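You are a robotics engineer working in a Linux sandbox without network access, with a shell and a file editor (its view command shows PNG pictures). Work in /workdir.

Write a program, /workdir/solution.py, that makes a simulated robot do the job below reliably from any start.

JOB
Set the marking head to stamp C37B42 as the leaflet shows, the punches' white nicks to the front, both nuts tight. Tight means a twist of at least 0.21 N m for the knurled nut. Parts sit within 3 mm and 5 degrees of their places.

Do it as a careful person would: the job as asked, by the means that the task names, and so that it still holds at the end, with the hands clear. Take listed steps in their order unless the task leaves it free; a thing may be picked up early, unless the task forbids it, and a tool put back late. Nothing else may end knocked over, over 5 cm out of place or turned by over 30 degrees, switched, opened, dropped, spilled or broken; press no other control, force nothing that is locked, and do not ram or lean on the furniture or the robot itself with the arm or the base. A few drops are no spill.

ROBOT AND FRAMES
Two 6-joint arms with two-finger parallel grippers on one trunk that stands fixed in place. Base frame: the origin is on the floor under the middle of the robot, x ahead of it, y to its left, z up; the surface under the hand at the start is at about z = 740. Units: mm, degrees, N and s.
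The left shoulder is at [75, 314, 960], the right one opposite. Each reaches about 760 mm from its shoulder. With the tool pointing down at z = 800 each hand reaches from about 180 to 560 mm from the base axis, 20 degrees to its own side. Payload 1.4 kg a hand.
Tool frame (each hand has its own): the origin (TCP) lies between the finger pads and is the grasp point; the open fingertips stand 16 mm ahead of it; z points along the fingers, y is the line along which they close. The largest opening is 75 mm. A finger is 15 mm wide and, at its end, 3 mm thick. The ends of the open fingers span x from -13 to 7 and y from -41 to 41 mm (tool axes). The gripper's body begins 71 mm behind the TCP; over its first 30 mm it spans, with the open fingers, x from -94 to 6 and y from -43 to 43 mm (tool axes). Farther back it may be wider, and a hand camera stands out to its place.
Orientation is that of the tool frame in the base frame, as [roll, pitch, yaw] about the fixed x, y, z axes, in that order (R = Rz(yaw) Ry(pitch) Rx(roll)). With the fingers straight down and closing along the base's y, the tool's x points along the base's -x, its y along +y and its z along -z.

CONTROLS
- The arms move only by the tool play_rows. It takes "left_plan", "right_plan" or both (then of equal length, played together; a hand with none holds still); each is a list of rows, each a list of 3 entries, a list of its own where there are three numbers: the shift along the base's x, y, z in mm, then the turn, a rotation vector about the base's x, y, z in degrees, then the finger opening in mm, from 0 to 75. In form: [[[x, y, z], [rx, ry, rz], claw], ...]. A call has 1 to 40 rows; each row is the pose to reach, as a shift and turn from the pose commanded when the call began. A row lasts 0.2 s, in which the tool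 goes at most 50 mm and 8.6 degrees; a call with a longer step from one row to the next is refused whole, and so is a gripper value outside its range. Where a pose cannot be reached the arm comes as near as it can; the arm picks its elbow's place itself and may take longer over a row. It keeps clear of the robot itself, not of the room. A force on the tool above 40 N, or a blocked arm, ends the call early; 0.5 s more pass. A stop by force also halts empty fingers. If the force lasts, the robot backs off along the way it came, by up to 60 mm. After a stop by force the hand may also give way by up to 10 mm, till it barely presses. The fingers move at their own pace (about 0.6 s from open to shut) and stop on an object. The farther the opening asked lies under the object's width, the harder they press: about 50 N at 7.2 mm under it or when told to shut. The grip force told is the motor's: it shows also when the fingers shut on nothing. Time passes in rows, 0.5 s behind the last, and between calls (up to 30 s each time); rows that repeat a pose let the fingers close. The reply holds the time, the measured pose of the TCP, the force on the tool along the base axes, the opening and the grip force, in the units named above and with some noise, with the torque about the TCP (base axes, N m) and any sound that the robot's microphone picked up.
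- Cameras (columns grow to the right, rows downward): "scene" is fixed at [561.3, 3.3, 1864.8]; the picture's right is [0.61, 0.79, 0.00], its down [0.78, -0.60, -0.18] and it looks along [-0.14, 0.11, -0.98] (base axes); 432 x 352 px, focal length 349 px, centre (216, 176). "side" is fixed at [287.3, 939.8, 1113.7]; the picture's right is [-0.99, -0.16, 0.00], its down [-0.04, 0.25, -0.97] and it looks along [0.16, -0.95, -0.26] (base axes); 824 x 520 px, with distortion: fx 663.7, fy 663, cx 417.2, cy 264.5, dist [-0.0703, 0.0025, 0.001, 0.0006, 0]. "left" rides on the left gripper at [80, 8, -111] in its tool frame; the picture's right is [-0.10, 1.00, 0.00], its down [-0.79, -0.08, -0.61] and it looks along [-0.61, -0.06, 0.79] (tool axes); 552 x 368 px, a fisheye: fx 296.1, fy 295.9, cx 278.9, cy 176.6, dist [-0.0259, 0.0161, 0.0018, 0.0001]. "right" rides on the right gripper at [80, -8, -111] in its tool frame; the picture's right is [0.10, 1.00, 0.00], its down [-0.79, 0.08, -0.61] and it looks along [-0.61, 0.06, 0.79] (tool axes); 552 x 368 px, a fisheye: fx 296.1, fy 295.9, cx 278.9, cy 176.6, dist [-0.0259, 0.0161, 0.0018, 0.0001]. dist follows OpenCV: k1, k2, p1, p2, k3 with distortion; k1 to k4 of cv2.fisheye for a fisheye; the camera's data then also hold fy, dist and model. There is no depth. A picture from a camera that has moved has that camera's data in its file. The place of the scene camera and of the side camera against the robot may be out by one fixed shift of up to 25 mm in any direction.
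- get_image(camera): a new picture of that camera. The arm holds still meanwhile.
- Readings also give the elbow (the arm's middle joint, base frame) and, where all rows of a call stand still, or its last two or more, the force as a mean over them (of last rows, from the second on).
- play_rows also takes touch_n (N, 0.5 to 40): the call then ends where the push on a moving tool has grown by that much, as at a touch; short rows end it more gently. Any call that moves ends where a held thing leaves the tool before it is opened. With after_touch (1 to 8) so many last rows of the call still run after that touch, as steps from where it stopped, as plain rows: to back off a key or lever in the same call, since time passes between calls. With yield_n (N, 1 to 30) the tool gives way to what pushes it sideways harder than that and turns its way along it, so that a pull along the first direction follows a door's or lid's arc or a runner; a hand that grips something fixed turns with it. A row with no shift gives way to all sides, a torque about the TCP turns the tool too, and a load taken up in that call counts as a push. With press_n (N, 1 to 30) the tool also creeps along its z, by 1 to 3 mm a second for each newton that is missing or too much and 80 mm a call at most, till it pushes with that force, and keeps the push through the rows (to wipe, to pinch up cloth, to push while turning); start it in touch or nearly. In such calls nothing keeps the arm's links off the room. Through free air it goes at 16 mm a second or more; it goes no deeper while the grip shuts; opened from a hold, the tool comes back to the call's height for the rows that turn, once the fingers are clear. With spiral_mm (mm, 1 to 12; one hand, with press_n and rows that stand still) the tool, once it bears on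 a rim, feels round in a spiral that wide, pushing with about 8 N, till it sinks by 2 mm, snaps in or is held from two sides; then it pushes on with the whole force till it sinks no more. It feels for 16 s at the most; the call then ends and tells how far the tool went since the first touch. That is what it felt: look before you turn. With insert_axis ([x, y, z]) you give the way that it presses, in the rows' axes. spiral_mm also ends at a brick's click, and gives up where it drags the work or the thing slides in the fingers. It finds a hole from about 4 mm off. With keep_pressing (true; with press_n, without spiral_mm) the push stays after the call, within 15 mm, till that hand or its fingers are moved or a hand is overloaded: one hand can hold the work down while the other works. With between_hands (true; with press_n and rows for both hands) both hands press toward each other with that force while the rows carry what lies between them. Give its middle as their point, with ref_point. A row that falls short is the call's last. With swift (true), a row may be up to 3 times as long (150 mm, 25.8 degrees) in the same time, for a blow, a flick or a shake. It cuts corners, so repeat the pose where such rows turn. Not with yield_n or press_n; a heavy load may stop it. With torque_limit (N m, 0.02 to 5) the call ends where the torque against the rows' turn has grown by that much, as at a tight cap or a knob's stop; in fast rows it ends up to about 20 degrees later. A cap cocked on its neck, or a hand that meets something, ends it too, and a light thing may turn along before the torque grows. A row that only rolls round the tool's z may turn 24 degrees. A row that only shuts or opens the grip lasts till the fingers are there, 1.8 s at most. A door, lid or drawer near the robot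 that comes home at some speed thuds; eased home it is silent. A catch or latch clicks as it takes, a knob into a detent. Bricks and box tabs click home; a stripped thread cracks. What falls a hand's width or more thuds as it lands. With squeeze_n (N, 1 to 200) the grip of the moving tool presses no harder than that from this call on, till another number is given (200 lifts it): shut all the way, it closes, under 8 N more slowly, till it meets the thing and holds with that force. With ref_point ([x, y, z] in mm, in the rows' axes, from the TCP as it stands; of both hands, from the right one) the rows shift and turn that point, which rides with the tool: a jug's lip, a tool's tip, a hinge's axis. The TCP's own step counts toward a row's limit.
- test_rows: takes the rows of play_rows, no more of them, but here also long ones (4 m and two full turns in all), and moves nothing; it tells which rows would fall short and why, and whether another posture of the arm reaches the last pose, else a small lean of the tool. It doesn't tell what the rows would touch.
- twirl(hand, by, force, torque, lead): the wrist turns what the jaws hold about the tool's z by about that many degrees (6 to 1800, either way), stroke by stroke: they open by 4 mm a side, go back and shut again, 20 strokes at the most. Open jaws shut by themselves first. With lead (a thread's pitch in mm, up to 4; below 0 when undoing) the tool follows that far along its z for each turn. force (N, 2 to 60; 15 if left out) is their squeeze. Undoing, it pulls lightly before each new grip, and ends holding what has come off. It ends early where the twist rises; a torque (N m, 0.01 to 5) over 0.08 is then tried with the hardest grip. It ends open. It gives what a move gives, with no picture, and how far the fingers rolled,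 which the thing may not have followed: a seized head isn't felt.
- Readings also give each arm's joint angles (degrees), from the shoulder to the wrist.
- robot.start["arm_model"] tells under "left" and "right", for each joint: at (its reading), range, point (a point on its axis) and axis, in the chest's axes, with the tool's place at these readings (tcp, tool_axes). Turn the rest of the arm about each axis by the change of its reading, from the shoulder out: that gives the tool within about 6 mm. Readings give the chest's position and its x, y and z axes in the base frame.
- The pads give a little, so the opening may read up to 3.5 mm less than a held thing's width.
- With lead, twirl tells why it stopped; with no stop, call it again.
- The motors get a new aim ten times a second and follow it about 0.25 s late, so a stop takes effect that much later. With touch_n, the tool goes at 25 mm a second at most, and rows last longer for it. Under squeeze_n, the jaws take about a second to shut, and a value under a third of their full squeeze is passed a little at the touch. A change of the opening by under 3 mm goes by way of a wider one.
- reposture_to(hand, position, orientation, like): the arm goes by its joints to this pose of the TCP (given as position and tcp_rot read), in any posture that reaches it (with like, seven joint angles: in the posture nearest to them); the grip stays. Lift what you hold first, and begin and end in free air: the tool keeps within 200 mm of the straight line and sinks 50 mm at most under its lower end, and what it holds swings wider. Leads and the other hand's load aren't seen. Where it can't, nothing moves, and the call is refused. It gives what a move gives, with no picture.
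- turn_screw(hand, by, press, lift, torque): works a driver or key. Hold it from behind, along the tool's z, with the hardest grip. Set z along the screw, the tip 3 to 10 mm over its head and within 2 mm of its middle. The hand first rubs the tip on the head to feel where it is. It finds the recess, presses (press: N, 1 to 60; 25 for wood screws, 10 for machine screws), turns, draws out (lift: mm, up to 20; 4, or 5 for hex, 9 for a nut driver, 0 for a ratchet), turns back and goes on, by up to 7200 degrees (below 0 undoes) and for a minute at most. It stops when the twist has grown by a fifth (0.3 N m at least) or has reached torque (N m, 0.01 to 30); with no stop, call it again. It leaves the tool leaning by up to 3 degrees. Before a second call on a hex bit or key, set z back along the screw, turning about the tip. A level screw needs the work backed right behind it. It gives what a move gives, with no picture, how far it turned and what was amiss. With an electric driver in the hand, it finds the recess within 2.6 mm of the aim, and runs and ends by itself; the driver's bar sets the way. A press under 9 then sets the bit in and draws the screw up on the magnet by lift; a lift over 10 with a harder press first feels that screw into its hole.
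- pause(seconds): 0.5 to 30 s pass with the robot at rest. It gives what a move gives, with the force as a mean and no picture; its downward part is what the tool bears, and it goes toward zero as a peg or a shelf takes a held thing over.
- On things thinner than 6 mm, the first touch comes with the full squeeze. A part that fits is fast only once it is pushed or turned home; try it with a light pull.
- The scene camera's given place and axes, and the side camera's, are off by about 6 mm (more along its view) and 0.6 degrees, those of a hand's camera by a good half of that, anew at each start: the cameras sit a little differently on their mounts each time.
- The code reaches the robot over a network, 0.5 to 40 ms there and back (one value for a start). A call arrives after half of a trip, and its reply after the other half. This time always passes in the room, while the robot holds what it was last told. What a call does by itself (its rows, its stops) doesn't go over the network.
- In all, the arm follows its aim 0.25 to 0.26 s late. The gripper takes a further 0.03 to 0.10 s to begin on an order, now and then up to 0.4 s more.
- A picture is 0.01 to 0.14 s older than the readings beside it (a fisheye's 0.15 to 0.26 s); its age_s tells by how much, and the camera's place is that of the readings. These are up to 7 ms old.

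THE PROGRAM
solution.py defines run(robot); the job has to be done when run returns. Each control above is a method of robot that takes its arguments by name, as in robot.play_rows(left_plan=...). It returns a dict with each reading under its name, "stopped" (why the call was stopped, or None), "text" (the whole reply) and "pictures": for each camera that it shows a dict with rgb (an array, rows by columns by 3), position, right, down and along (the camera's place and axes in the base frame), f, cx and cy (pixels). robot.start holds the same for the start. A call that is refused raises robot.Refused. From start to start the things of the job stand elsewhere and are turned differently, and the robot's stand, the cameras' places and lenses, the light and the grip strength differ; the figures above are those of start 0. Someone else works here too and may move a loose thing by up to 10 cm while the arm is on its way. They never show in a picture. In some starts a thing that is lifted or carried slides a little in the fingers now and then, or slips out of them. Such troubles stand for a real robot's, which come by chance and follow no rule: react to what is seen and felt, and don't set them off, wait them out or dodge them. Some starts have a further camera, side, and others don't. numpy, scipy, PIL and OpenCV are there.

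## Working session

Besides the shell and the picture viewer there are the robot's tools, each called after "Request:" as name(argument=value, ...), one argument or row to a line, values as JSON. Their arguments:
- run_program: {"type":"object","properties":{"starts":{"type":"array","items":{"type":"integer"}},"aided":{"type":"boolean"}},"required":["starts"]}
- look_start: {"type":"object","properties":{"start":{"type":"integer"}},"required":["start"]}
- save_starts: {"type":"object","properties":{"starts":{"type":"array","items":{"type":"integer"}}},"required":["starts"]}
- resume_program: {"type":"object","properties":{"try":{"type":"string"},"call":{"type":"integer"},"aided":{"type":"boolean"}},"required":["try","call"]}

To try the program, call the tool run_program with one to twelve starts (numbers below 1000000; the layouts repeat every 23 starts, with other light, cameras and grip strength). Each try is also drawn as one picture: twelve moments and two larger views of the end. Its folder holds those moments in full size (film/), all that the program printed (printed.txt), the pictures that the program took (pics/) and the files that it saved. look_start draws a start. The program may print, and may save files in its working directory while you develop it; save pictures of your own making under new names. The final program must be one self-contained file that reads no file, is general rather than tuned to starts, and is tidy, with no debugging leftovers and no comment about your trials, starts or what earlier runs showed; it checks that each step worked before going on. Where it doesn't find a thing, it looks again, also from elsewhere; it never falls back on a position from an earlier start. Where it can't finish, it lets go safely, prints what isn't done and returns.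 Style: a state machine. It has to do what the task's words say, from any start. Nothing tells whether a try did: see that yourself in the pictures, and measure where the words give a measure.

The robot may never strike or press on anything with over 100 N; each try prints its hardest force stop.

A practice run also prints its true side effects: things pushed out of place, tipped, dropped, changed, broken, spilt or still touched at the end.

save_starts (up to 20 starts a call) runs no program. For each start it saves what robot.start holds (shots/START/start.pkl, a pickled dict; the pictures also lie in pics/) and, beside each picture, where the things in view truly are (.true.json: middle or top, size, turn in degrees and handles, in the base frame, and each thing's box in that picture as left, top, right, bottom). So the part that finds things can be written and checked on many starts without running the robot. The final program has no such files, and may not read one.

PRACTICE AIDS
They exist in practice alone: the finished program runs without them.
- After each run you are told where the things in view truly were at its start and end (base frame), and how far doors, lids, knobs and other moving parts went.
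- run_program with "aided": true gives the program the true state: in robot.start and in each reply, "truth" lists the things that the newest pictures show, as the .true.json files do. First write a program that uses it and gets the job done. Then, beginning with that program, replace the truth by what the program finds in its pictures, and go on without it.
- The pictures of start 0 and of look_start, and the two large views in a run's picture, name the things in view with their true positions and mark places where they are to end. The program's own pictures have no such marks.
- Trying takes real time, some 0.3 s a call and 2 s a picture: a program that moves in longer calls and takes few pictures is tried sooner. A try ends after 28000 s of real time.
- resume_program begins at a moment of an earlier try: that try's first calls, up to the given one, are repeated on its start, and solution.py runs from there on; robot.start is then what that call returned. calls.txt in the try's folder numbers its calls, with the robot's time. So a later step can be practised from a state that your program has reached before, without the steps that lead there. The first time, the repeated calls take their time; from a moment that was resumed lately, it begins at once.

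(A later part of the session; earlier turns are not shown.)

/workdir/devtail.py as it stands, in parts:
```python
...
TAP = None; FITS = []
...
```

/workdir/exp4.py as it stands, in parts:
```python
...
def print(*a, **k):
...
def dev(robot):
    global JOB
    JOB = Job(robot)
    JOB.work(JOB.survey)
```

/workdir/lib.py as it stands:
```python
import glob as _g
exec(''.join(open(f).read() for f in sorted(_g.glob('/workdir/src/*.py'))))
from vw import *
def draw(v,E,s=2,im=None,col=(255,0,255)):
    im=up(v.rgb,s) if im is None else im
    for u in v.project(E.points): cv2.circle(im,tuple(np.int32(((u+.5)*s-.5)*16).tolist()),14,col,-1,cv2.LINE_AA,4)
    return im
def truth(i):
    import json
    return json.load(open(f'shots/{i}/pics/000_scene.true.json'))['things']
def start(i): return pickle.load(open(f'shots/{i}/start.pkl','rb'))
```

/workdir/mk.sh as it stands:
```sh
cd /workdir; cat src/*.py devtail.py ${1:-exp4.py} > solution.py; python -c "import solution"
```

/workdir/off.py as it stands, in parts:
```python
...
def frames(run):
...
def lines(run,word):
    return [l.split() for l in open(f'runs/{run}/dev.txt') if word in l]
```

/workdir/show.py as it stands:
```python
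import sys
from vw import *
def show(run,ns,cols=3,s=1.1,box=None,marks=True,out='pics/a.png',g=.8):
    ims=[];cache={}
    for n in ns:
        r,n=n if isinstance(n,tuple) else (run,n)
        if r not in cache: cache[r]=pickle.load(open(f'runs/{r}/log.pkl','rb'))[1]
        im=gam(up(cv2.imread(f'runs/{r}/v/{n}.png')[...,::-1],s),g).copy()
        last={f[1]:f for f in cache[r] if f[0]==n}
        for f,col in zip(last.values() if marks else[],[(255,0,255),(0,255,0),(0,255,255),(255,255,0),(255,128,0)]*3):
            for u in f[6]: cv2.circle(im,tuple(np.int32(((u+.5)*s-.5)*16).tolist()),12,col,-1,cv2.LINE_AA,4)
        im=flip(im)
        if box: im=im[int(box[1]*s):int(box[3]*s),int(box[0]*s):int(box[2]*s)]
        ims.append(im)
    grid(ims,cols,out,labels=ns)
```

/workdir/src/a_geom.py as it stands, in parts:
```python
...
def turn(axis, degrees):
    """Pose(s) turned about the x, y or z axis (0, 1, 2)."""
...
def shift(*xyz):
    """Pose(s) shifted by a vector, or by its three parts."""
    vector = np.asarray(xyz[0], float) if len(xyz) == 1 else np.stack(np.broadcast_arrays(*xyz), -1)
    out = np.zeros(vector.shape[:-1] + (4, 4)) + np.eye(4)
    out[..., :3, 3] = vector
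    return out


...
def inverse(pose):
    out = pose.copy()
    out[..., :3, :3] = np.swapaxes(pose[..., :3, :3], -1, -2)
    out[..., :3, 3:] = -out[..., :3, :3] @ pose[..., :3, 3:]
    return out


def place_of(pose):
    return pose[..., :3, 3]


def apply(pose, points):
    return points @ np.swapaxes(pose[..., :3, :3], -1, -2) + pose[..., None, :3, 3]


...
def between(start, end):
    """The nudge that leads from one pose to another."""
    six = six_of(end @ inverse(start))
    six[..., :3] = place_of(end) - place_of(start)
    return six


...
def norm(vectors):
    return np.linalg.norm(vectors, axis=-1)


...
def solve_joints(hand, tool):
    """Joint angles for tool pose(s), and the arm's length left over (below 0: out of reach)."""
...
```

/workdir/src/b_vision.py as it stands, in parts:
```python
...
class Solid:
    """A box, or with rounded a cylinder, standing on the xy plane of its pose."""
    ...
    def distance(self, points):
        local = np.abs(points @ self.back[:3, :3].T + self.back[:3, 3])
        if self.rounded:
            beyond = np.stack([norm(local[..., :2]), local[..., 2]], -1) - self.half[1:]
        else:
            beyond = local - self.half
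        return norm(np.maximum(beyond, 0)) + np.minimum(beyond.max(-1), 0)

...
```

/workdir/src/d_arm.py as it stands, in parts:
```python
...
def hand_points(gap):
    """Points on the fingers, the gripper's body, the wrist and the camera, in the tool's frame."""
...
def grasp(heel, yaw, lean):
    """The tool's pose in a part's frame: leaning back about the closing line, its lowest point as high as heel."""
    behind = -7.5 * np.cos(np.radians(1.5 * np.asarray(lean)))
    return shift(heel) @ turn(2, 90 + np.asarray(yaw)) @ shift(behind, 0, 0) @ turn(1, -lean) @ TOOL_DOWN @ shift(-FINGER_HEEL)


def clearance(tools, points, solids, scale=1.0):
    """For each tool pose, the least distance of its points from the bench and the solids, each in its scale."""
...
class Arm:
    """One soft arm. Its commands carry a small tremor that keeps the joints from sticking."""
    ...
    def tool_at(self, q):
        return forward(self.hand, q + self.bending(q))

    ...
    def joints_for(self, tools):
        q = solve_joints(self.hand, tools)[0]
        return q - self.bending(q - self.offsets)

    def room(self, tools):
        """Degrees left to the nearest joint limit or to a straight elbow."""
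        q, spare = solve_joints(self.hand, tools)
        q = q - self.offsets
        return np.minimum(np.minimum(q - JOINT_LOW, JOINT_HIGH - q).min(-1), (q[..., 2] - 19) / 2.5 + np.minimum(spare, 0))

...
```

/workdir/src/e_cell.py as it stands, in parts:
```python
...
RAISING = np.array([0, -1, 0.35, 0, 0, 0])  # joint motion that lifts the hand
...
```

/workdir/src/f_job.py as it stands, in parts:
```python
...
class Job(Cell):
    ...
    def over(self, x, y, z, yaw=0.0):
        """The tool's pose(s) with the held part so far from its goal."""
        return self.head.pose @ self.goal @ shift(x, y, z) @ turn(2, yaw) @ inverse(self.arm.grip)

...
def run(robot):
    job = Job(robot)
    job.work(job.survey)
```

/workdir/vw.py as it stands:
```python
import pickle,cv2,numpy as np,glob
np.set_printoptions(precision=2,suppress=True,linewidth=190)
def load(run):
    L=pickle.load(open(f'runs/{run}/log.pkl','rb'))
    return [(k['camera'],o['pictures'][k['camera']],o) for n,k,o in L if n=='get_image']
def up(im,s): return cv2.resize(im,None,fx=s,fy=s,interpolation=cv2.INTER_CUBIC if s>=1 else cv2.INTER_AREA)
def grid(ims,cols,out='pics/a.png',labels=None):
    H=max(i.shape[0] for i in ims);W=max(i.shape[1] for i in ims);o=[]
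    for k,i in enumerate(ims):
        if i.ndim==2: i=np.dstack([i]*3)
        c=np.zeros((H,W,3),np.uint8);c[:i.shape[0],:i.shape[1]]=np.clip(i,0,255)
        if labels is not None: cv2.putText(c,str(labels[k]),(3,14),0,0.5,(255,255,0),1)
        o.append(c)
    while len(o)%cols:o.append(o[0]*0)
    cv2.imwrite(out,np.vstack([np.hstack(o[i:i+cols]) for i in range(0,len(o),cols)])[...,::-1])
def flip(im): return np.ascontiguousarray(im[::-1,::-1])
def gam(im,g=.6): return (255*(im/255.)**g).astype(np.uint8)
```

View /workdir/pics/a.png

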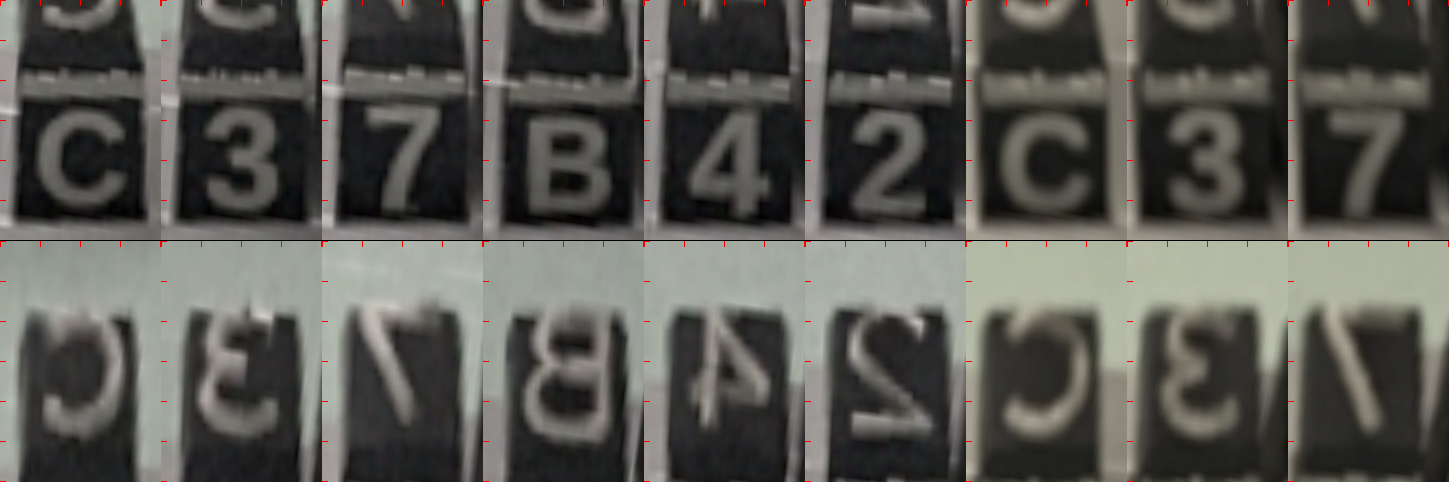

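```bash
cd /workdir && python - <<'E'
from show import *
show('018_start0',[247,284,('018_start6',225),('018_start9',238),('018_start9',449),('018_start9',477),('018_start9',497),('018_start9',587),('018_start5',236)],3,.85)
E
sed -n '/^44[0-9] /,/^60[0-9] /p' runs/018_start9/dev.txt | cut -c1-150 | grep -v TRUTH | head -52; tail -22 runs/018_start9/dev.txt | cut -c1-150 | uniq | head -7
```

```text
443 793s locate nut 5 0.84 82 [1.1 -0.2 -0.08 -0.93 -0.35 -0.02]
444 794s take [0.84 82] [404.9 -296.2 742.5] error [-1.9 -0.36 1.8 -0.01 -0.21 0.02] gap 26.9
449 806s SLID? 0.45 [0.01 0.04 0.36 -0.07 0.01 -0]
449 806s look [0.87 73] part 0.8 49 [-0.66 13.3 -0.54 5.8 -0.02 -0] rel [-1.9 -1.2 33.0 0.28 -0.25 -0.25]
453 811s look [0.9 108] part 0.72 49 [0.02 -0.02 -0.02 0.06 0.02 0] rel [-0.62 -0.15 17.2 -0.08 -0.31 0.38]
454 815s feel 0 [-1.6 -3.0 4.0 -0.74 0.27 -0.15] depth 5.2
456 822s pull 3.9 18.3
459 827s look [0.87 107] part 0.72 49 [-0.03 -0.02 -0.05 0.05 -0.01 0] rel [0.42 0.25 18.5 -0.02 -0.05 -0.04]
460 830s feel 0 [1.0 -0.17 8.1 0.01 -0.05 -0.01] depth 1.1
462 837s pull 3.6 13.4
465 842s look [0.91 109] part 0.66 49 [0.01 -0.02 -0.05 0.07 0.02 0] rel [-0.15 -0.26 16.9 0.27 -0.22 0.16]
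466 846s feel 0 [0.59 0.97 8.2 0.29 0.02 0.06] depth 1
468 852s pull 8.1 17.6
471 858s look [0.93 104] part 0.64 49 [0.03 -0.01 -0.01 0.04 0.03 0] rel [-0.85 1.1 19.4 0.15 -0.18 0.03]
472 862s feel 0 [2.1 0.71 8.3 0.37 -0.27 -0.31] depth 0.88
474 868s pull 3.3 13.9
477 874s SLID? 0.59 [0.01 -0.02 0.01 0.12 -0.02 -0]
477 874s look [0.9 109] part 0.79 48 [1.1 -1.7 0.78 2.6 -1.1 0] rel [0.9 0.8 16.9 0.02 -0.12 -0.08]
478 877s feel 0 [1.4 -1.7 8.3 -0.06 -0.18 -0.26] depth 0.85
480 884s pull 5.1 7.5
484 889s stands nut 0.25 82 -1.9
493 907s stands nut 0.28 82 6.5
497 912s stands nut 0.31 82 1.9
497 912s PRINT Setback: the nut is not in its place.
501 918s locate nut 30 0.7 82 [-12.4 -6.4 0.85 0.21 -0.16 0.22]
501 918s plan nut left True lean 15.0 0 merit 0.99 0.94 [492.4 135.8 824.2] -18 10
505 927s locate nut 18 0.5 82 [-3.9 -0.56 12.3 0.55 -0.16 0.01]
505 927s PRINT Setback: the nut is not where it was.
509 932s locate nut 30 0.73 82 [-0.99 -1.6 10.2 0.44 0.02 0.04]
509 932s plan nut left True lean 15.0 0 merit 0.99 0.94 [491.4 134.2 834.4] -18 10
513 938s locate nut 18 0.55 82 [-3.9 0.63 3.3 0.29 0.01 0.02]
517 943s locate nut 5 0.49 82 [0.58 0.21 -1.7 0.6 -0.48 -0.05]
517 943s PRINT Setback: the nut is not between the fingers.
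523 952s locate nut 30 0.74 82 [3.9 -1.1 -3.3 0.37 0.07 0.02]
523 952s plan nut left True lean 15.0 0 merit 0.99 0.94 [491.5 133.7 834.4] -18 10
527 958s locate nut 18 0.6 82 [-3.6 1.7 3.2 0.64 0.29 0.07]
531 964s locate nut 5 0.55 82 [-0.05 -0.5 -1.7 0.41 -0.11 -0.01]
531 964s PRINT Setback: the nut is not between the fingers.
537 973s locate nut 30 0.75 82 [2.9 -1.9 -3.1 0.42 -0.29 0.02]
537 973s plan nut left True lean 15.0 0 merit 0.99 0.94 [490.7 133.5 834.5] -18 10
541 979s locate nut 18 0.6 82 [-2.9 1.6 3.2 0.64 0.12 0.06]
545 985s locate nut 5 0.62 82 [-0.95 0.35 -1.1 1.2 -0.32 0.09]
546 986s take [0.62 82] [486.9 135.4 836.6] error [1.9 0.45 1.8 -0.06 0.18 -0.16] gap 0
546 986s PRINT Setback: the fingers missed the nut.
552 995s locate nut 30 0.92 82 [6.3 -13.5 -5.3 -0.96 -0.48 0.02]
552 995s plan nut left True lean 15.0 0 merit 0.99 0.94 [493.2 122.0 831.4] -18 10
556 1001s locate nut 18 0.94 82 [-1.3 0.41 0.76 -0.44 0.4 0.01]
560 1006s locate nut 5 0.9 82 [-0.22 -0.74 -0.93 -0.26 0.58 0.01]
561 1007s take [0.9 82] [491.6 121.7 831.2] error [0.2 -1.2 2.2 -0.01 0.16 -0.04] gap 28.4
566 1016s look [0.72 99] part 0.89 47 [-0.05 0.02 -0.02 -0 -0.05 -0] rel [1.6 -13.0 41.4 0.48 1.1 0.38]
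570 1021s look [0.71 226] part 0.99 47 [-0.02 0.03 -0.05 -0.13 -0.02 -0] rel [-0.07 12.7 8.5 2.7 -1.0 -0.49]
571 1025s feel 0 [0.65 7.3 8.5 1.5 -0.35 0.26] depth 0.68
603 1085s stands nut 0.85 82 7.6
603 1085s screw left 6.0 90.0 -130.0
607 1093s PRINT Setback: the nut is not seen on its stud.
607 1093s TRUTH [[[505.0 -32.0 837.0] 68.0 0] [[505.0 132.0 845.0] 7.0 0]]
613 1099s stands nut 0.53 82 14.9
617 1104s stands nut 0.68 82 12.7
617 1104s screw left 0 90.0 -135.0
```

View /workdir/pics/a.png

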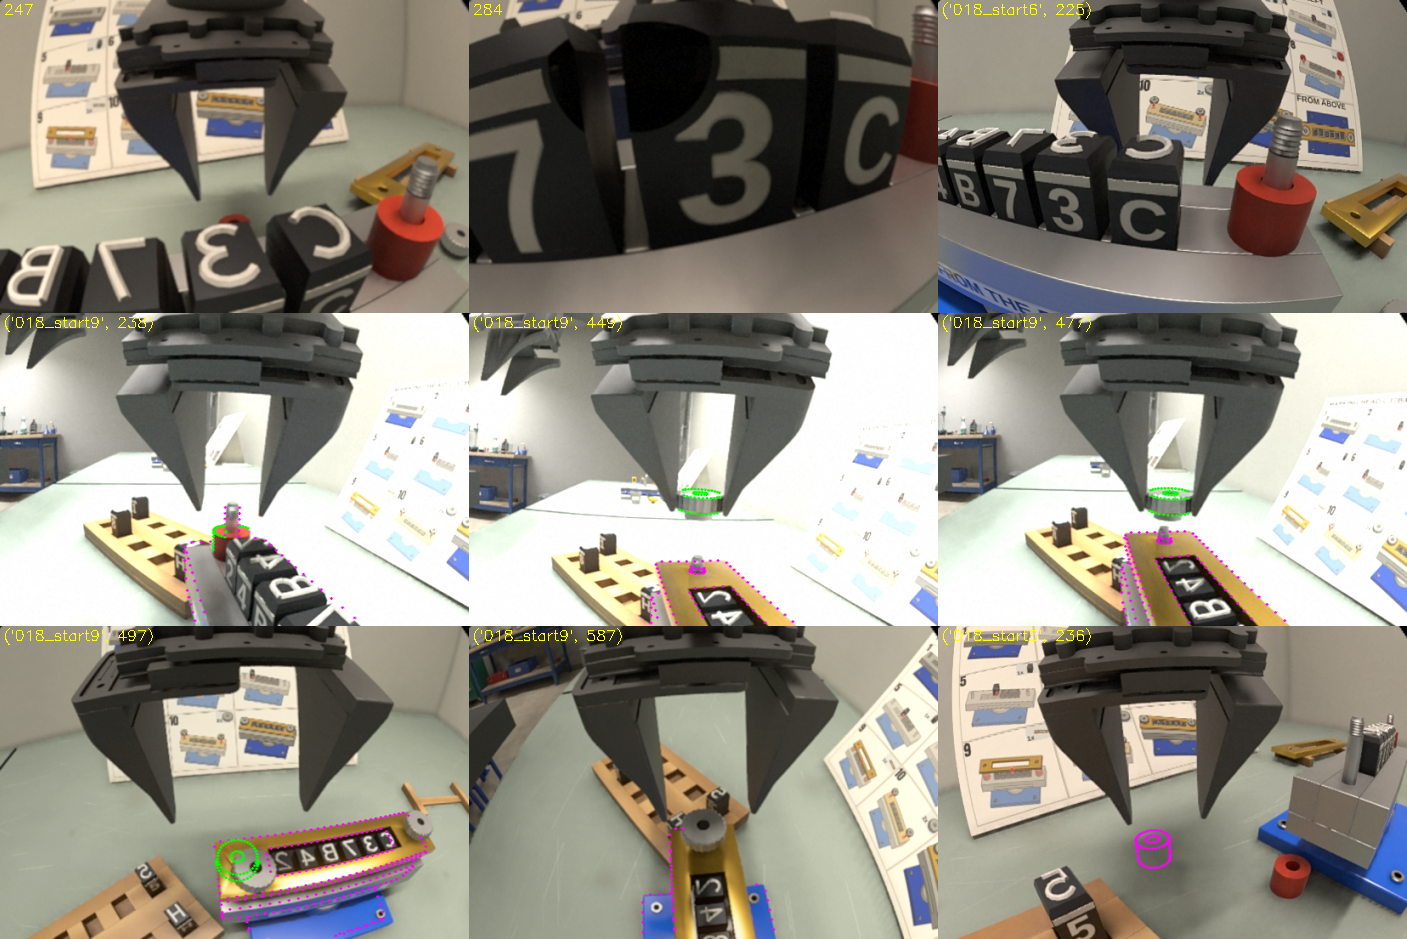

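```bash
cd /workdir && cat >> off.py <<'E'
WORD={'C':'letter c','3':'three','7':'seven','B':'letter b','4':'four','2':'two'}
def true_head(run):
    i=int(run.split('start')[1])%23
    return shift(555 if i in(19,22) else 505,{0:100,2:100,18:100,7:50,9:50,6:-50,13:-50,5:-100,10:-100,22:-100}.get(i,0),740)@turn(2,-90)
def events(run,word):
    "(n, name, lean) for log lines with word"
    name=None;out=[]
    for l in open(f'runs/{run}/dev.txt'):
        w=l.split()
        if len(w)<3: continue
        if w[2]=='plan': name=' '.join(w[3:5]) if w[3]=='punch' else w[3]; lean=float(w[w.index('lean')+1])
        if w[2]==word: out.append((int(w[0]),name,lean,l))
    return out
HH={'punch':22,'sleeve':8,'plate':4,'nut':7.3}
def true_of(T,name,near):
    c=[t for t in T or [] if (WORD[name[-1]] if name[:5]=='punch' else name) in t['name'] and 'rest' not in t['name']]
    return min(c,key=lambda t:norm(t['centre']-near)) if c else None
E
python - <<'E'
from off import *
import glob
R={}
for d in sorted(glob.glob('runs/01[78]_*')):
    r=d[5:];fr={f[0]:f for f in frames(r)}
    for n,name,lean,l in events(r,'look'):
        _,h,p,last,F,T=fr[n];H=[f for f in F if 'head' in f[1]][-1];P=[f for f in F if 'head' not in f[1]]
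        k=name.split()[0]
        est=[true_head(r)@inverse(inverse(H[2])@H[3])@inverse(f[2])@f[3]@shift(0,0,HH[k]) for f in (P[0],P[-1])]
        t=true_of(T,name,place_of(est[0]))
        if t is None: continue
        e=place_of(est[0])-t['centre'];R.setdefault(k,[]).append(np.r_[e,t['tilt'],P[0][4],lean])
        if (norm(e)>3.2 or len(P)>1 or t['tilt']>3) and not(r=='018_start9' and n>450): print(r[4:],n,name,lean,e,'tilt',t['tilt'],'share',round(P[0][4],2),place_of(est[1])-t['centre'] if len(P)>1 else '')
for k,a in R.items():
    a=np.array(a);a=a[norm(a[:,:3])<4];print(k,len(a),a.mean(0),a.std(0))
E
```

```text
start1 168 punch 2 18.0 [ 0.26 -0.33  0.19] tilt 0 share 0.55 [ 1.95 -0.43 -6.67]
start0 232 sleeve 48.0 [1.86 0.13 0.  ] tilt 1 share 0.57 [ 5.42  1.98 -2.39]
start14 484 nut 39.0 [-1.46 -2.58  1.38] tilt 1 share 0.9 
start14 488 nut 39.0 [-1.19 -5.39  1.57] tilt 0 share 0.9 
start7 172 punch 2 15.0 [ 0.58 -0.33 -1.03] tilt 0 share 0.54 [ -3.16   0.03 -11.21]
start7 175 punch 2 15.0 [ -2.66   0.17 -10.53] tilt 1 share 0.81 
start9 82 punch 3 21.0 [ 0.04 -0.04  0.38] tilt 1 share 0.53 [-12.12  -0.38   7.97]
start9 449 nut 51.0 [-1.2  -4.43  0.52] tilt 1 share 0.45 [ 2.52  7.54 -0.36]
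punch 130 [ 0.41 -0.11  0.44  0.55  0.86 29.47] [ 0.44  0.33  0.5   0.54  0.11 10.61]
sleeve 22 [ 0.17 -0.17  0.6   0.68  0.85 31.91] [ 0.98  0.54  0.59  0.87  0.12 15.04]
plate 6 [ 0.33  0.05 -0.33  0.33  0.94 25.  ] [0.31 0.4  0.16 0.47 0.04 6.16]
nut 20 [-0.72 -0.78  1.1   0.45  0.96 20.7 ] [0.46 0.81 0.59 0.59 0.03 8.32]
```

```bash
cd /workdir && cat > re_.py <<'E'
from off import *
import os
def say(*a): pass
class _U(pickle.Unpickler):
    def persistent_load(s,k): return None if k=='TAP' else globals()[k]
def job(run,i=-1,name='recover'):
    f=sorted(_g.glob(f'runs/{run}/st/*_{name}.pkl'))[i]; return _U(open(f,'rb')).load()
import glob as _g, lib
lib.say=say
E
python - <<'E'
from re_ import *
for r in('018_start2','018_start15'):
    j=job(r,0);arm=j.arm;goal=arm.joints_for(j.over(0,0,45))
    body,solids=np.vstack([j.body(arm,arm.gap)]),j.solids()
    ends=arm.tool_at(np.array([arm.aim,goal]));print(arm.aim,goal,clearance(ends,body,solids))
    path=[arm.aim,arm.aim+10*RAISING,goal+10*RAISING,goal]
    tools=arm.tool_at(np.vstack([np.linspace(a,b,int(np.abs(b-a).max()/2.5)+2) for a,b in zip(path,path[1:])]))
    print(clearance(tools,body,solids));print(place_of(tools)[:6]-place_of(tools)[0]); print([(t.name,place_of(t.pose).round().tolist()) for t in j.things if t.kind!='punch'])
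L,F=pickle.load(open('runs/018_start10/log.pkl','rb'))
k=0
for n,name,kk,o in L:
    if 'out of reach' in o.get('text','') and k<3: k+=1;print(n,name,len(kk['right_plan']),o['right_position'],o['right_tcp_rot'],o['right_joint angles'],o['text'][:330])
E
grep -A14 "stands sleeve" runs/018_start10/dev.txt | cut -c1-150;  grep -A8 "stands sleeve" runs/018_start5/dev.txt | cut -c1-150
```

```text
[ -0.95  16.75 117.29  28.8   83.65 -23.46] [30.89 50.01 55.88 57.8  99.78 28.63] [25.04 21.26]
[25.04 28.48 33.51 39.38 45.66 52.17 52.17 53.89 55.84 58.76 61.65 63.67 66.63 68.36 59.63 51.76 45.22 40.7  38.86 39.28 40.67 43.29 47.55 53.73 61.13 69.7  79.06 85.2  78.99 72.12 66.56
 62.66 62.66 50.25 38.43 28.09 21.64 21.26]
[[ 0.    0.    0.  ]
 [-0.64 -0.    8.15]
 [-1.49 -0.01 16.18]
 [-2.55 -0.02 24.08]
 [-3.79 -0.02 31.83]
 [-5.23 -0.03 39.45]]
[('leaflet', [697.0, 1.0, 741.0]), ('head', [496.0, 91.0, 740.0]), ('block', [448.0, 321.0, 739.0]), ('plate', [571.0, -109.0, 754.0]), ('sleeve', [396.0, 79.0, 740.0]), ('sleeve', [418.0, -47.0, 740.0]), ('nut', [470.0, -299.0, 740.0]), ('nut', [400.0, -221.0, 740.0]), ('rest', [571.0, -109.0, 740.0])]
[  5.89  14.15 126.77   4.88  75.76 -24.2 ] [ 43.45  50.86  57.86  42.57 113.24  32.5 ] [25.05 21.28]
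[25.05 28.99 34.82 41.56 48.76 56.22 56.22 57.47 58.92 61.04 63.37 65.26 67.47 70.11 72.65 66.63 58.82 51.78 45.97 41.93 39.84 39.95 41.74 43.5  45.8  50.12 56.46 64.24 73.03 82.51 88.91
 82.04 76.3  71.99 69.37 69.37 55.39 41.95 29.9  21.89 21.28]
[[ 0.    0.    0.  ]
 [-0.61  0.06  8.98]
 [-1.44  0.14 17.83]
 [-2.48  0.24 26.55]
 [-3.74  0.36 35.13]
 [-5.2   0.5  43.57]]
[('leaflet', [706.0, -58.0, 740.0]), ('head', [505.0, -1.0, 739.0]), ('block', [490.0, 254.0, 737.0]), ('plate', [606.0, -162.0, 754.0]), ('sleeve', [459.0, -366.0, 740.0]), ('sleeve', [425.0, 104.0, 733.0]), ('nut', [561.0, -336.0, 740.0]), ('nut', [589.0, -462.0, 740.0]), ('rest', [606.0, -162.0, 740.0])]
255 play_rows 9 [269.5, -123.9, 790.9] [176.1, 23.6, -145.0] [38.0, 7.6, 0.0, 146.1, 2.5, 87.3, 2.8] time: 449.1
left_position: [218.1, 378.1, 1013.1]
left_tcp_rot: [179.8, 0.3, -179.7]
left_force: [1.6, 0.5, 0.9]
left_wrist_torque: [0.02, 0.01, 0.06]
left_finger_gap: 74.9
left_finger_force: 0.1
left_joint angles: [-21.1, -11.9, 0.0, 107.6, 83.9, 90.1, -20.7]
left_elbow: [28.0, 288.0, 1218.0]
right_position: [269.5, -123.9, 790
261 play_rows 8 [270.2, -122.6, 790.4] [175.7, 23.9, -144.9] [37.8, 7.8, 0.0, 146.2, 2.0, 86.9, 2.5] time: 456.1
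left_position: [218.1, 377.8, 1013.0]
left_tcp_rot: [179.8, 0.3, -179.8]
left_force: [0.9, 0.3, 1.4]
left_wrist_torque: [0.02, -0.02, 0.01]
left_finger_gap: 74.9
left_finger_force: 0.1
left_joint angles: [-21.0, -11.9, 0.0, 107.7, 83.9, 90.1, -20.7]
left_elbow: [28.0, 288.0, 1218.0]
right_position: [270.2, -122.6, 79
268 play_rows 9 [269.9, -123.5, 790.7] [175.9, 23.5, -145.3] [37.9, 7.8, 0.0, 146.0, 2.4, 87.2, 2.9] time: 464.6
left_position: [218.0, 377.7, 1012.8]
left_tcp_rot: [179.8, 0.2, -179.7]
left_force: [1.8, 0.1, 0.4]
left_wrist_torque: [-0.05, -0.02, 0.04]
left_finger_gap: 74.9
left_finger_force: 0.0
left_joint angles: [-21.1, -11.9, 0.0, 107.7, 83.9, 90.1, -20.8]
left_elbow: [28.0, 288.0, 1218.0]
right_position: [269.9, -123.5, 7
234 410s stands sleeve 0.95 73 0.67
238 416s locate sleeve 30 0.05 82 [4.0 -0.44 -0.44 0.05 0.03 0]
242 421s locate sleeve 30 0.05 82 [29.0 -6.9 -0.02 0 0 0]
248 433s locate sleeve 30 0.88 82 [-1.4 3.3 1.1 -0.31 -0.38 -0.01]
248 433s plan sleeve right True lean 21.0 0 merit 1 0.94 [272.6 -132.7 741.1] 40 60
253 446s locate sleeve 18 0.99 82 [1.6 2.7 2.6 0.25 0.45 0]
255 449s PRINT Setback: the right arm stopped: out of reach.
255 449s TRUTH [[[505.0 -183.0 814.0] 36.0 0] [[281.0 -127.0 748.0] -90.0 0]]
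255 449s plan sleeve right True lean 21.0 0 merit 1 0.94 [274.2 -130.1 743.7] 40 60
260 455s locate sleeve 18 0.99 82 [0.82 0.21 -0.88 0.26 0.09 -0]
261 456s PRINT Setback: the right arm stopped: out of reach.
261 456s TRUTH [[[505.0 -183.0 814.0] 36.0 0] [[281.0 -127.0 748.0] -90.0 0]]
261 456s plan sleeve right True lean 21.0 0 merit 1 0.94 [275.0 -129.9 742.8] 40 60
266 462s locate sleeve 18 0.98 82 [-0.34 -0.04 0.23 0.41 0.24 0]
268 465s PRINT Setback: the right arm stopped: out of reach.
227 391s stands sleeve 0.91 72 0.23
232 403s locate sleeve 30 1.0 82 [5.0 -3.6 -4.1 -0.18 0.11 -0.01]
232 403s plan sleeve left True lean 30.0 0 merit 0.99 0.99 [581.9 35.6 735.9] -30 -40
236 408s locate sleeve 18 0.07 82 [11.2 5.1 0.32 0 -0.01 0]
236 408s PRINT Setback: the sleeve is not where it was.
236 408s TRUTH [[[520.0 0 748.0] 59.0 0] [[505.0 -182.0 814.0] 84.0 0]]
240 413s locate sleeve 30 0.08 82 [32.6 0.68 2.0 0.02 0.02 0]
245 428s locate sleeve 30 0.49 20 [4.9 -2.6 1.2 0.13 0.2 0]
251 441s locate sleeve 30 0.99 51 [6.0 -6.1 -3.2 -0.23 0.09 -0]
```

```bash
cd /workdir && python - <<'E'
from re_ import *
L,F=pickle.load(open('runs/018_start10/log.pkl','rb'))
for n,name,kk,o in L:
    if n in(255,261): print([l for l in o['text'].splitlines() if 'reach' in l],o.keys())
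L,F=pickle.load(open('runs/018_start12/log.pkl','rb'))
for n,name,kk,o in L:
    if n in(51,52): print(n,name,len(kk['left_plan']),o['left_position'],o['left_finger_gap'],o['left_finger_force'],o['text'].splitlines()[19:],[t for t in o['truth'] if 'letter c' in t['name']])
print(start(0)['arm_model']['right'])
E
```

```text
["right hand out of reach, approached as far as the arm can: row 1 (row 1: the arm would meet the robot's body; short by 9.0 mm and 1.0 degrees)"] dict_keys(['stopped', 'text', 'time', 'left_position', 'left_tcp_rot', 'left_force', 'left_wrist_torque', 'left_finger_gap', 'left_finger_force', 'left_joint angles', 'left_elbow', 'right_position', 'right_tcp_rot', 'right_force', 'right_wrist_torque', 'right_finger_gap', 'right_finger_force', 'right_joint angles', 'right_elbow', 'right hand out of reach, approached as far as the arm can', "right joints allow a turn about the tool's z of", 'chest position', 'chest axes', 'truth', 'pictures'])
["right hand out of reach, approached as far as the arm can: row 4 (row 4: the arm would meet the robot's body; short by 4.0 mm and 2.0 degrees)"] dict_keys(['stopped', 'text', 'time', 'left_position', 'left_tcp_rot', 'left_force', 'left_wrist_torque', 'left_finger_gap', 'left_finger_force', 'left_joint angles', 'left_elbow', 'right_position', 'right_tcp_rot', 'right_force', 'right_wrist_torque', 'right_finger_gap', 'right_finger_force', 'right_joint angles', 'right_elbow', 'right hand out of reach, approached as far as the arm can', "right joints allow a turn about the tool's z of", 'chest position', 'chest axes', 'truth', 'pictures'])
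51 play_rows 3 [394.4, 186.1, 797.1] 15.3 51.6 ["left joints allow a turn about the tool's z of: [120.0, -120.0]", 'chest position: [-0.1, 0.2, 959.9]', 'chest axes: [[1.0, 0.0, 0.0], [0.0, 1.0, 0.0], [0.0, 0.0, 1.0]]'] [{'name': 'letter c punch', 'centre': [402.0, 188.0, 770.0], 'size': [16.0, 20.0, 44.0], 'yaw': -105.0, 'tilt': 0, 'foot_top_z': [748.0, 792.0]}]
52 play_rows 15 [400.4, 184.1, 837.9] 0.0 35.0 ['chest axes: [[1.0, 0.0, 0.0], [0.0, 1.0, 0.0], [0.0, 0.0, 1.0]]', 'stopped in row 11 (left hand): the held thing left the tool; the commanded pose is now the measured one'] [{'name': 'letter c punch', 'centre': [401.0, 189.0, 770.0], 'size': [16.0, 20.0, 44.0], 'yaw': -107.0, 'tilt': 0, 'foot_top_z': [748.0, 792.0]}]
{'at': [-23.7, 5.83, 0.0, 94.85, 79.39, 90.46, -23.57], 'range': [[-148.0, 173.0], [-88.0, 118.0], [0.0, 0.0], [2.0, 175.0], [-88.0, 88.0], [2.0, 178.0], [-118.0, 118.0]], 'point': [[60.0, -300.0, -40.9], [78.3, -308.0, 0.0], [78.3, -308.0, 0.0], [102.9, -318.8, 262.6], [333.5, -420.0, 276.2], [369.6, -435.9, 202.2], [333.3, -420.3, 166.9]], 'axis': [[0.0, 0.0, 1.0], [0.402, 0.9156, 0.0], [0.0, 0.0, 0.0], [0.402, 0.9156, 0.0], [0.402, 0.9156, 0.0], [-0.9156, 0.402, 0.0012], [-0.0043, -0.0068, -1.0]], 'slides': [False, False, False, False, False, False, False], 'tcp': [288.7, -421.1, 36.1], 'tool_axes': [[-1.0, 0.0024, 0.0043], [0.0023, 1.0, -0.0068], [-0.0043, -0.0068, -1.0]]}
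```

```bash
cd /workdir && cat > exp5.py <<'E'
import re
def dev(robot):
    rng=np.random.default_rng(0); arm=Arm(robot,'right'); out=[]
    n=60000
    T=shift(rng.uniform(200,420,n),rng.uniform(-480,120,n),rng.uniform(742,800,n))@turn(2,-90)@grasp((0,0,0),rng.uniform(-90,100,n),rng.uniform(-38,55,n))
    T=T[arm.room(T)>4][:900]
    for t in T:
        s=between(arm.reading,t); o=robot.test_rows(right_plan=[[s[:3].tolist(),s[3:].tolist(),48]]); out.append((t,o['text']))
    pickle.dump(out,open('probe.pkl','wb')); TAP.log.clear()
E
sh mk.sh exp5.py
```

```text
(no output)
```

Request:
run_program(
  starts=[10],
  aided=true,
)

```text
start 10: the program ran to its end; ended at 3 s after 900 calls; force stops 0; side effects: none; picture: runs/019_start10/film.png
truly, at the start (base frame, mm): letter c punch middle [501.0, 128.0, 770.0], turned -67.0 degrees; figure three punch middle [533.0, 185.0, 770.0], turned -67.0 degrees; figure seven punch middle [455.0, 239.0, 770.0], turned -67.0 degrees; letter b punch middle [485.0, 165.0, 770.0], turned -67.0 degrees; figure four punch middle [549.0, 149.0, 770.0], turned -67.0 degrees; figure two punch middle [518.0, 222.0, 770.0], turned -67.0 degrees; stripper plate middle [611.0, -332.0, 758.0], turned -119.0 degrees; buffer sleeve middle [370.0, -62.0, 748.0], turned 73.0 degrees; buffer sleeve middle [324.0, -165.0, 748.0], turned -82.0 degrees; knurled nut middle [375.0, -280.0, 747.0], turned -76.0 degrees; knurled nut middle [438.0, -473.0, 747.0], turned -155.0 degrees; figure one punch middle [503.0, 259.0, 770.0], turned -67.0 degrees; figure eight punch middle [470.0, 202.0, 770.0], turned -67.0 degrees; plate rest middle [611.0, -332.0, 747.0], turned -119.0 degrees; letter h punch middle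 [516.0, 92.0, 770.0], turned -67.0 degrees; type block middle [509.0, 175.0, 750.0], turned -67.0 degrees
truly, at the end (base frame, mm): letter c punch middle [501.0, 128.0, 770.0], turned -67.0 degrees; figure three punch middle [533.0, 185.0, 770.0], turned -67.0 degrees; figure seven punch middle [455.0, 239.0, 770.0], turned -67.0 degrees; letter b punch middle [485.0, 165.0, 770.0], turned -67.0 degrees; figure four punch middle [549.0, 149.0, 770.0], turned -67.0 degrees; figure two punch middle [518.0, 222.0, 770.0], turned -67.0 degrees; stripper plate middle [611.0, -332.0, 758.0], turned -119.0 degrees; buffer sleeve middle [370.0, -62.0, 748.0], turned 73.0 degrees; buffer sleeve middle [324.0, -165.0, 748.0], turned -82.0 degrees; knurled nut middle [375.0, -280.0, 747.0], turned -76.0 degrees; knurled nut middle [438.0, -473.0, 747.0], turned -155.0 degrees; figure one punch middle [503.0, 259.0, 770.0], turned -67.0 degrees; figure eight punch middle [470.0, 202.0, 770.0], turned -67.0 degrees; plate rest middle [611.0, -332.0, 747.0], turned -119.0 degrees; letter h punch middle [516.0, 92.0, 770.0], turned -67.0 degrees; type block middle [509.0, 175.0, 750.0], turned -67.0 degrees
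```

```bash
cd /workdir && python - <<'E'
from re_ import *
import re,collections
O=pickle.load(open('runs/019_start10/probe.pkl','rb'))
print(collections.Counter(re.sub(r'[\d.]+','',t)[:110] for _,t in O).most_common(5))
T=np.array([t for t,_ in O]);bad=np.array(['body' in t or 'itself' in t for _,t in O]);print(bad.sum())
P=apply(T,hand_points(48));q=solve_joints('right',T)[0]
f={'minx':P[...,0].min(1),'rad':norm(P[...,:2]-[60,-300]).min(1),'-q3':-q[:,2],'q4':q[:,3]}
for k,v in f.items(): print(k,np.percentile(v[bad],[0,50,90,100]),np.percentile(v[~bad],[0,10,50,100]))
best=[]
for x in range(100,240,10):
  for z in range(750,900,10):
    d=Solid(shift(0,0,0),x,700,600,z).distance(P).min(1)
    for r in range(0,140,10):
        dd=np.minimum(d,f['rad']-r); best.append((((dd<=dd[bad].max())&~bad).sum(),x,z,r,dd[bad].max().round(1)))
print(sorted(best)[:6])
E
```

```text
[('every row is in reach', 776), ("right hand would fall short: row  (row : the arm would meet the robot's body; short by  mm and  degrees; no cl", 121), ("right hand would fall short: row  (row : the arm would meet the robot's body; short by  mm and  degrees; anoth", 3)]
124
minx [ 29.14 121.61 156.25 173.4 ] [ 69.44 155.77 238.14 376.81]
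rad [ 25.65 124.75 283.15 421.78] [ 53.62 134.52 234.2  472.11]
-q3 [-170.77 -152.14 -108.52  -66.59] [-170.51 -147.04 -118.19  -29.5 ]
q4 [-51.31  11.97  43.75  77.4 ] [-65.19  -4.53  33.22  83.3 ]
[(np.int64(35), 170, 850, 20, np.float64(6.3)), (np.int64(35), 170, 850, 30, np.float64(6.3)), (np.int64(35), 170, 850, 40, np.float64(6.3)), (np.int64(35), 180, 860, 30, np.float64(-3.7)), (np.int64(35), 180, 860, 40, np.float64(-3.7)), (np.int64(35), 180, 860, 50, np.float64(-3.7))]
```

```bash
cd /workdir && grep twist runs/018_start14/dev.txt runs/018_start9/dev.txt; grep -h "stands nut" runs/018_start14/dev.txt | awk '{printf "%s/%s ",$5,$7}'; python - <<'E'
from re_ import *
r='018_start14'
L,F=pickle.load(open(f'runs/{r}/log.pkl','rb'))
ns=[int(l[0]) for l in lines(r,'twist')]
print()
for n,name,k,o in L:
    if any(-2<=n-m<=2 for m in ns) or n==L[-1][0]:
        h='left' if 'left_plan' in k else 'right'
        print(n,name,o.get(h+'_tcp_rot',[0]*3)[2],o.get(h+'_wrist_torque'),[(t['yaw'],t['centre'][2]) for t in o['truth'] if 'nut' in t['name']])
E
grep -E "feel|pull|plan" runs/018_start14/dev.txt | tail -26 | cut -c1-110
```

```text
runs/018_start14/dev.txt:419 767s twist -55.0 0.12 0.25 26.9
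runs/018_start14/dev.txt:441 801s twist 48.6 0.12 0.29 26.9
runs/018_start14/dev.txt:442 802s twist 34.4 0.36 0.45 26.9
runs/018_start14/dev.txt:443 803s twist 30.1 0.55 0.61 26.9
runs/018_start14/dev.txt:623 1151s twist 31.2 0.24 0.21 28.9
runs/018_start14/dev.txt:624 1152s twist 21.9 0.46 0.45 28.9
runs/018_start9/dev.txt:428 768s twist -6.0 0.68 1.1 26.9
runs/018_start9/dev.txt:688 1302s twist -46.3 0.97 0.99 27.1
0.82/7.5 0.96/8.6 0.9/8.0 0.84/7.4 0.86/6.7 0.86/6.1 0.88/5.7 0.88/5.2 0.86/4.6 0.83/4.0 0.82/3.4 0.85/2.8 0.82/2.4 0.79/1.4 0.85/0.79 0.97/7.5 0.9/7.6 0.93/7.1 0.93/6.5 0.92/6.1 0.91/5.5 0.88/5.0 0.92/4.7 0.92/4.0 0.9/3.4 0.89/3.0 0.86/2.4 0.84/2.0 0.84/1.3 0.88/0.79 0.86/0.28 
417 play_rows -78.7 [-0.08, 0.02, -0.02] [(-61.0, 747.0), (-58.0, 839.0)]
418 play_rows -78.6 [0.01, 0.09, -0.03] [(-61.0, 747.0), (-58.0, 839.0)]
419 play_rows 122.4 [0.14, -0.04, 0.25] [(-61.0, 747.0), (148.0, 838.0)]
420 play_rows 121.7 [0.01, -0.03, 0.06] [(-61.0, 747.0), (148.0, 838.0)]
421 play_rows -78.8 [0.03, 0.0, -0.03] [(-61.0, 747.0), (148.0, 838.0)]
439 play_rows -97.0 [-0.13, 0.5, 0.07] [(-61.0, 747.0), (-27.0, 838.0)]
440 play_rows -115.6 [-0.06, 0.48, 0.12] [(-61.0, 747.0), (-45.0, 837.0)]
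441 play_rows -133.7 [0.02, -0.15, 0.29] [(-61.0, 747.0), (-63.0, 837.0)]
442 play_rows -146.5 [0.07, 0.19, 0.45] [(-61.0, 747.0), (-75.0, 837.0)]
443 play_rows -149.8 [-0.1, 0.08, 0.61] [(-61.0, 747.0), (-79.0, 837.0)]
444 play_rows -152.9 [0.02, 0.0, 0.1] [(-61.0, 747.0), (-79.0, 837.0)]
445 play_rows -153.4 [-0.04, -0.02, 0.06] [(-61.0, 747.0), (-79.0, 837.0)]
621 play_rows -130.5 [0.0, 0.06, -0.01] [(-1.0, 837.0), (-78.0, 837.0)]
622 play_rows -130.5 [-0.29, -0.36, -0.06] [(-1.0, 837.0), (-78.0, 837.0)]
623 play_rows -147.1 [-0.06, -0.24, 0.21] [(-18.0, 837.0), (-78.0, 837.0)]
624 play_rows -155.0 [-0.01, -0.22, 0.45] [(-25.0, 837.0), (-78.0, 837.0)]
625 play_rows -157.8 [0.04, -0.02, 0.04] [(-25.0, 837.0), (-78.0, 837.0)]
626 play_rows -158.0 [0.01, 0.0, 0.0] [(-25.0, 837.0), (-78.0, 837.0)]
627 play_rows -179.8 [0.07, -0.03, 0.05] [(-25.0, 837.0), (-78.0, 837.0)]
151 245s plan punch 2 left True lean 21.0 0 merit 0.99 0.94 [532.9 243.4 743.9] -12 0
170 277s feel 0 [-0 -0.22 15.2 -0.13 -0.11 0.2] depth 4.8
180 294s plan sleeve right True lean 15.0 0 merit 0.99 0.95 [404.8 -383.3 735.2] -10 0
198 323s feel 0 [-0.2 1.6 33.8 0.32 0.2 -0] depth -0.63
199 330s feel 2 [0.97 -1.6 27.6 -0.46 -0.18 -0.34] depth 5.6
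208 343s plan sleeve left True lean 18.0 0 merit 0.99 0.97 [412.5 -41.9 735.3] -40 -10
228 383s feel 0 [0.42 -1.2 29.0 -0.2 -0.09 -0.08] depth 4.2
238 403s plan plate right True lean 18.0 0 merit 0.98 0.95 [603.6 -282.5 747.5] -19 0
257 434s feel 0 [1.1 -1.0 13.0 -0.08 -0.25 0.17] depth 3.8
275 458s plan nut right True lean 15.0 0 merit 0.99 0.93 [537.5 -445.0 733.9] -20 60
294 490s feel 0 [-1.1 -1.3 8.9 0.05 0.1 0.14] depth 0.28
295 496s feel 2 [-0.9 -1.4 8.9 -0.12 0.11 -0.02] depth 0.3
302 506s feel 0 [0.13 1.0 10.6 0.43 -0.11 0.13] depth -1.4
303 512s feel 3 [-0.26 -0.63 8.6 -0.22 0.05 0.08] depth 0.55
310 522s feel 0 [-1.1 -0.8 8.9 0.11 0 0.2] depth 0.33
311 528s feel 3 [-0.74 -1.1 8.8 -0.13 0.02 -0.06] depth 0.35
318 537s feel 0 [0.15 -0.47 9.0 0.17 -0.07 -0.07] depth 0.22
319 543s feel 4 [0.16 -0.76 8.8 -0.19 -0.02 0.14] depth 0.43
326 553s feel 0 [-0.09 -0.22 8.8 0.22 0.01 0.05] depth 0.42
327 559s feel 5 [0.17 -0.55 8.5 0.03 -0.02 -0.12] depth 0.67
329 566s pull 8.6 9.6
467 841s plan nut right True lean 39.0 0 merit 1 0.94 [417.2 -243.3 731.7] 10 70
485 872s feel 0 [0.75 -0.83 9.7 0.06 -0.08 0.12] depth -0.46
486 878s feel 2 [0.45 -0.51 9.6 0.23 0.04 -0.09] depth -0.43
492 886s feel 0 [-0.5 -0.41 7.3 0.08 0.25 0.12] depth 1.9
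494 893s pull 7.2 8.5
```

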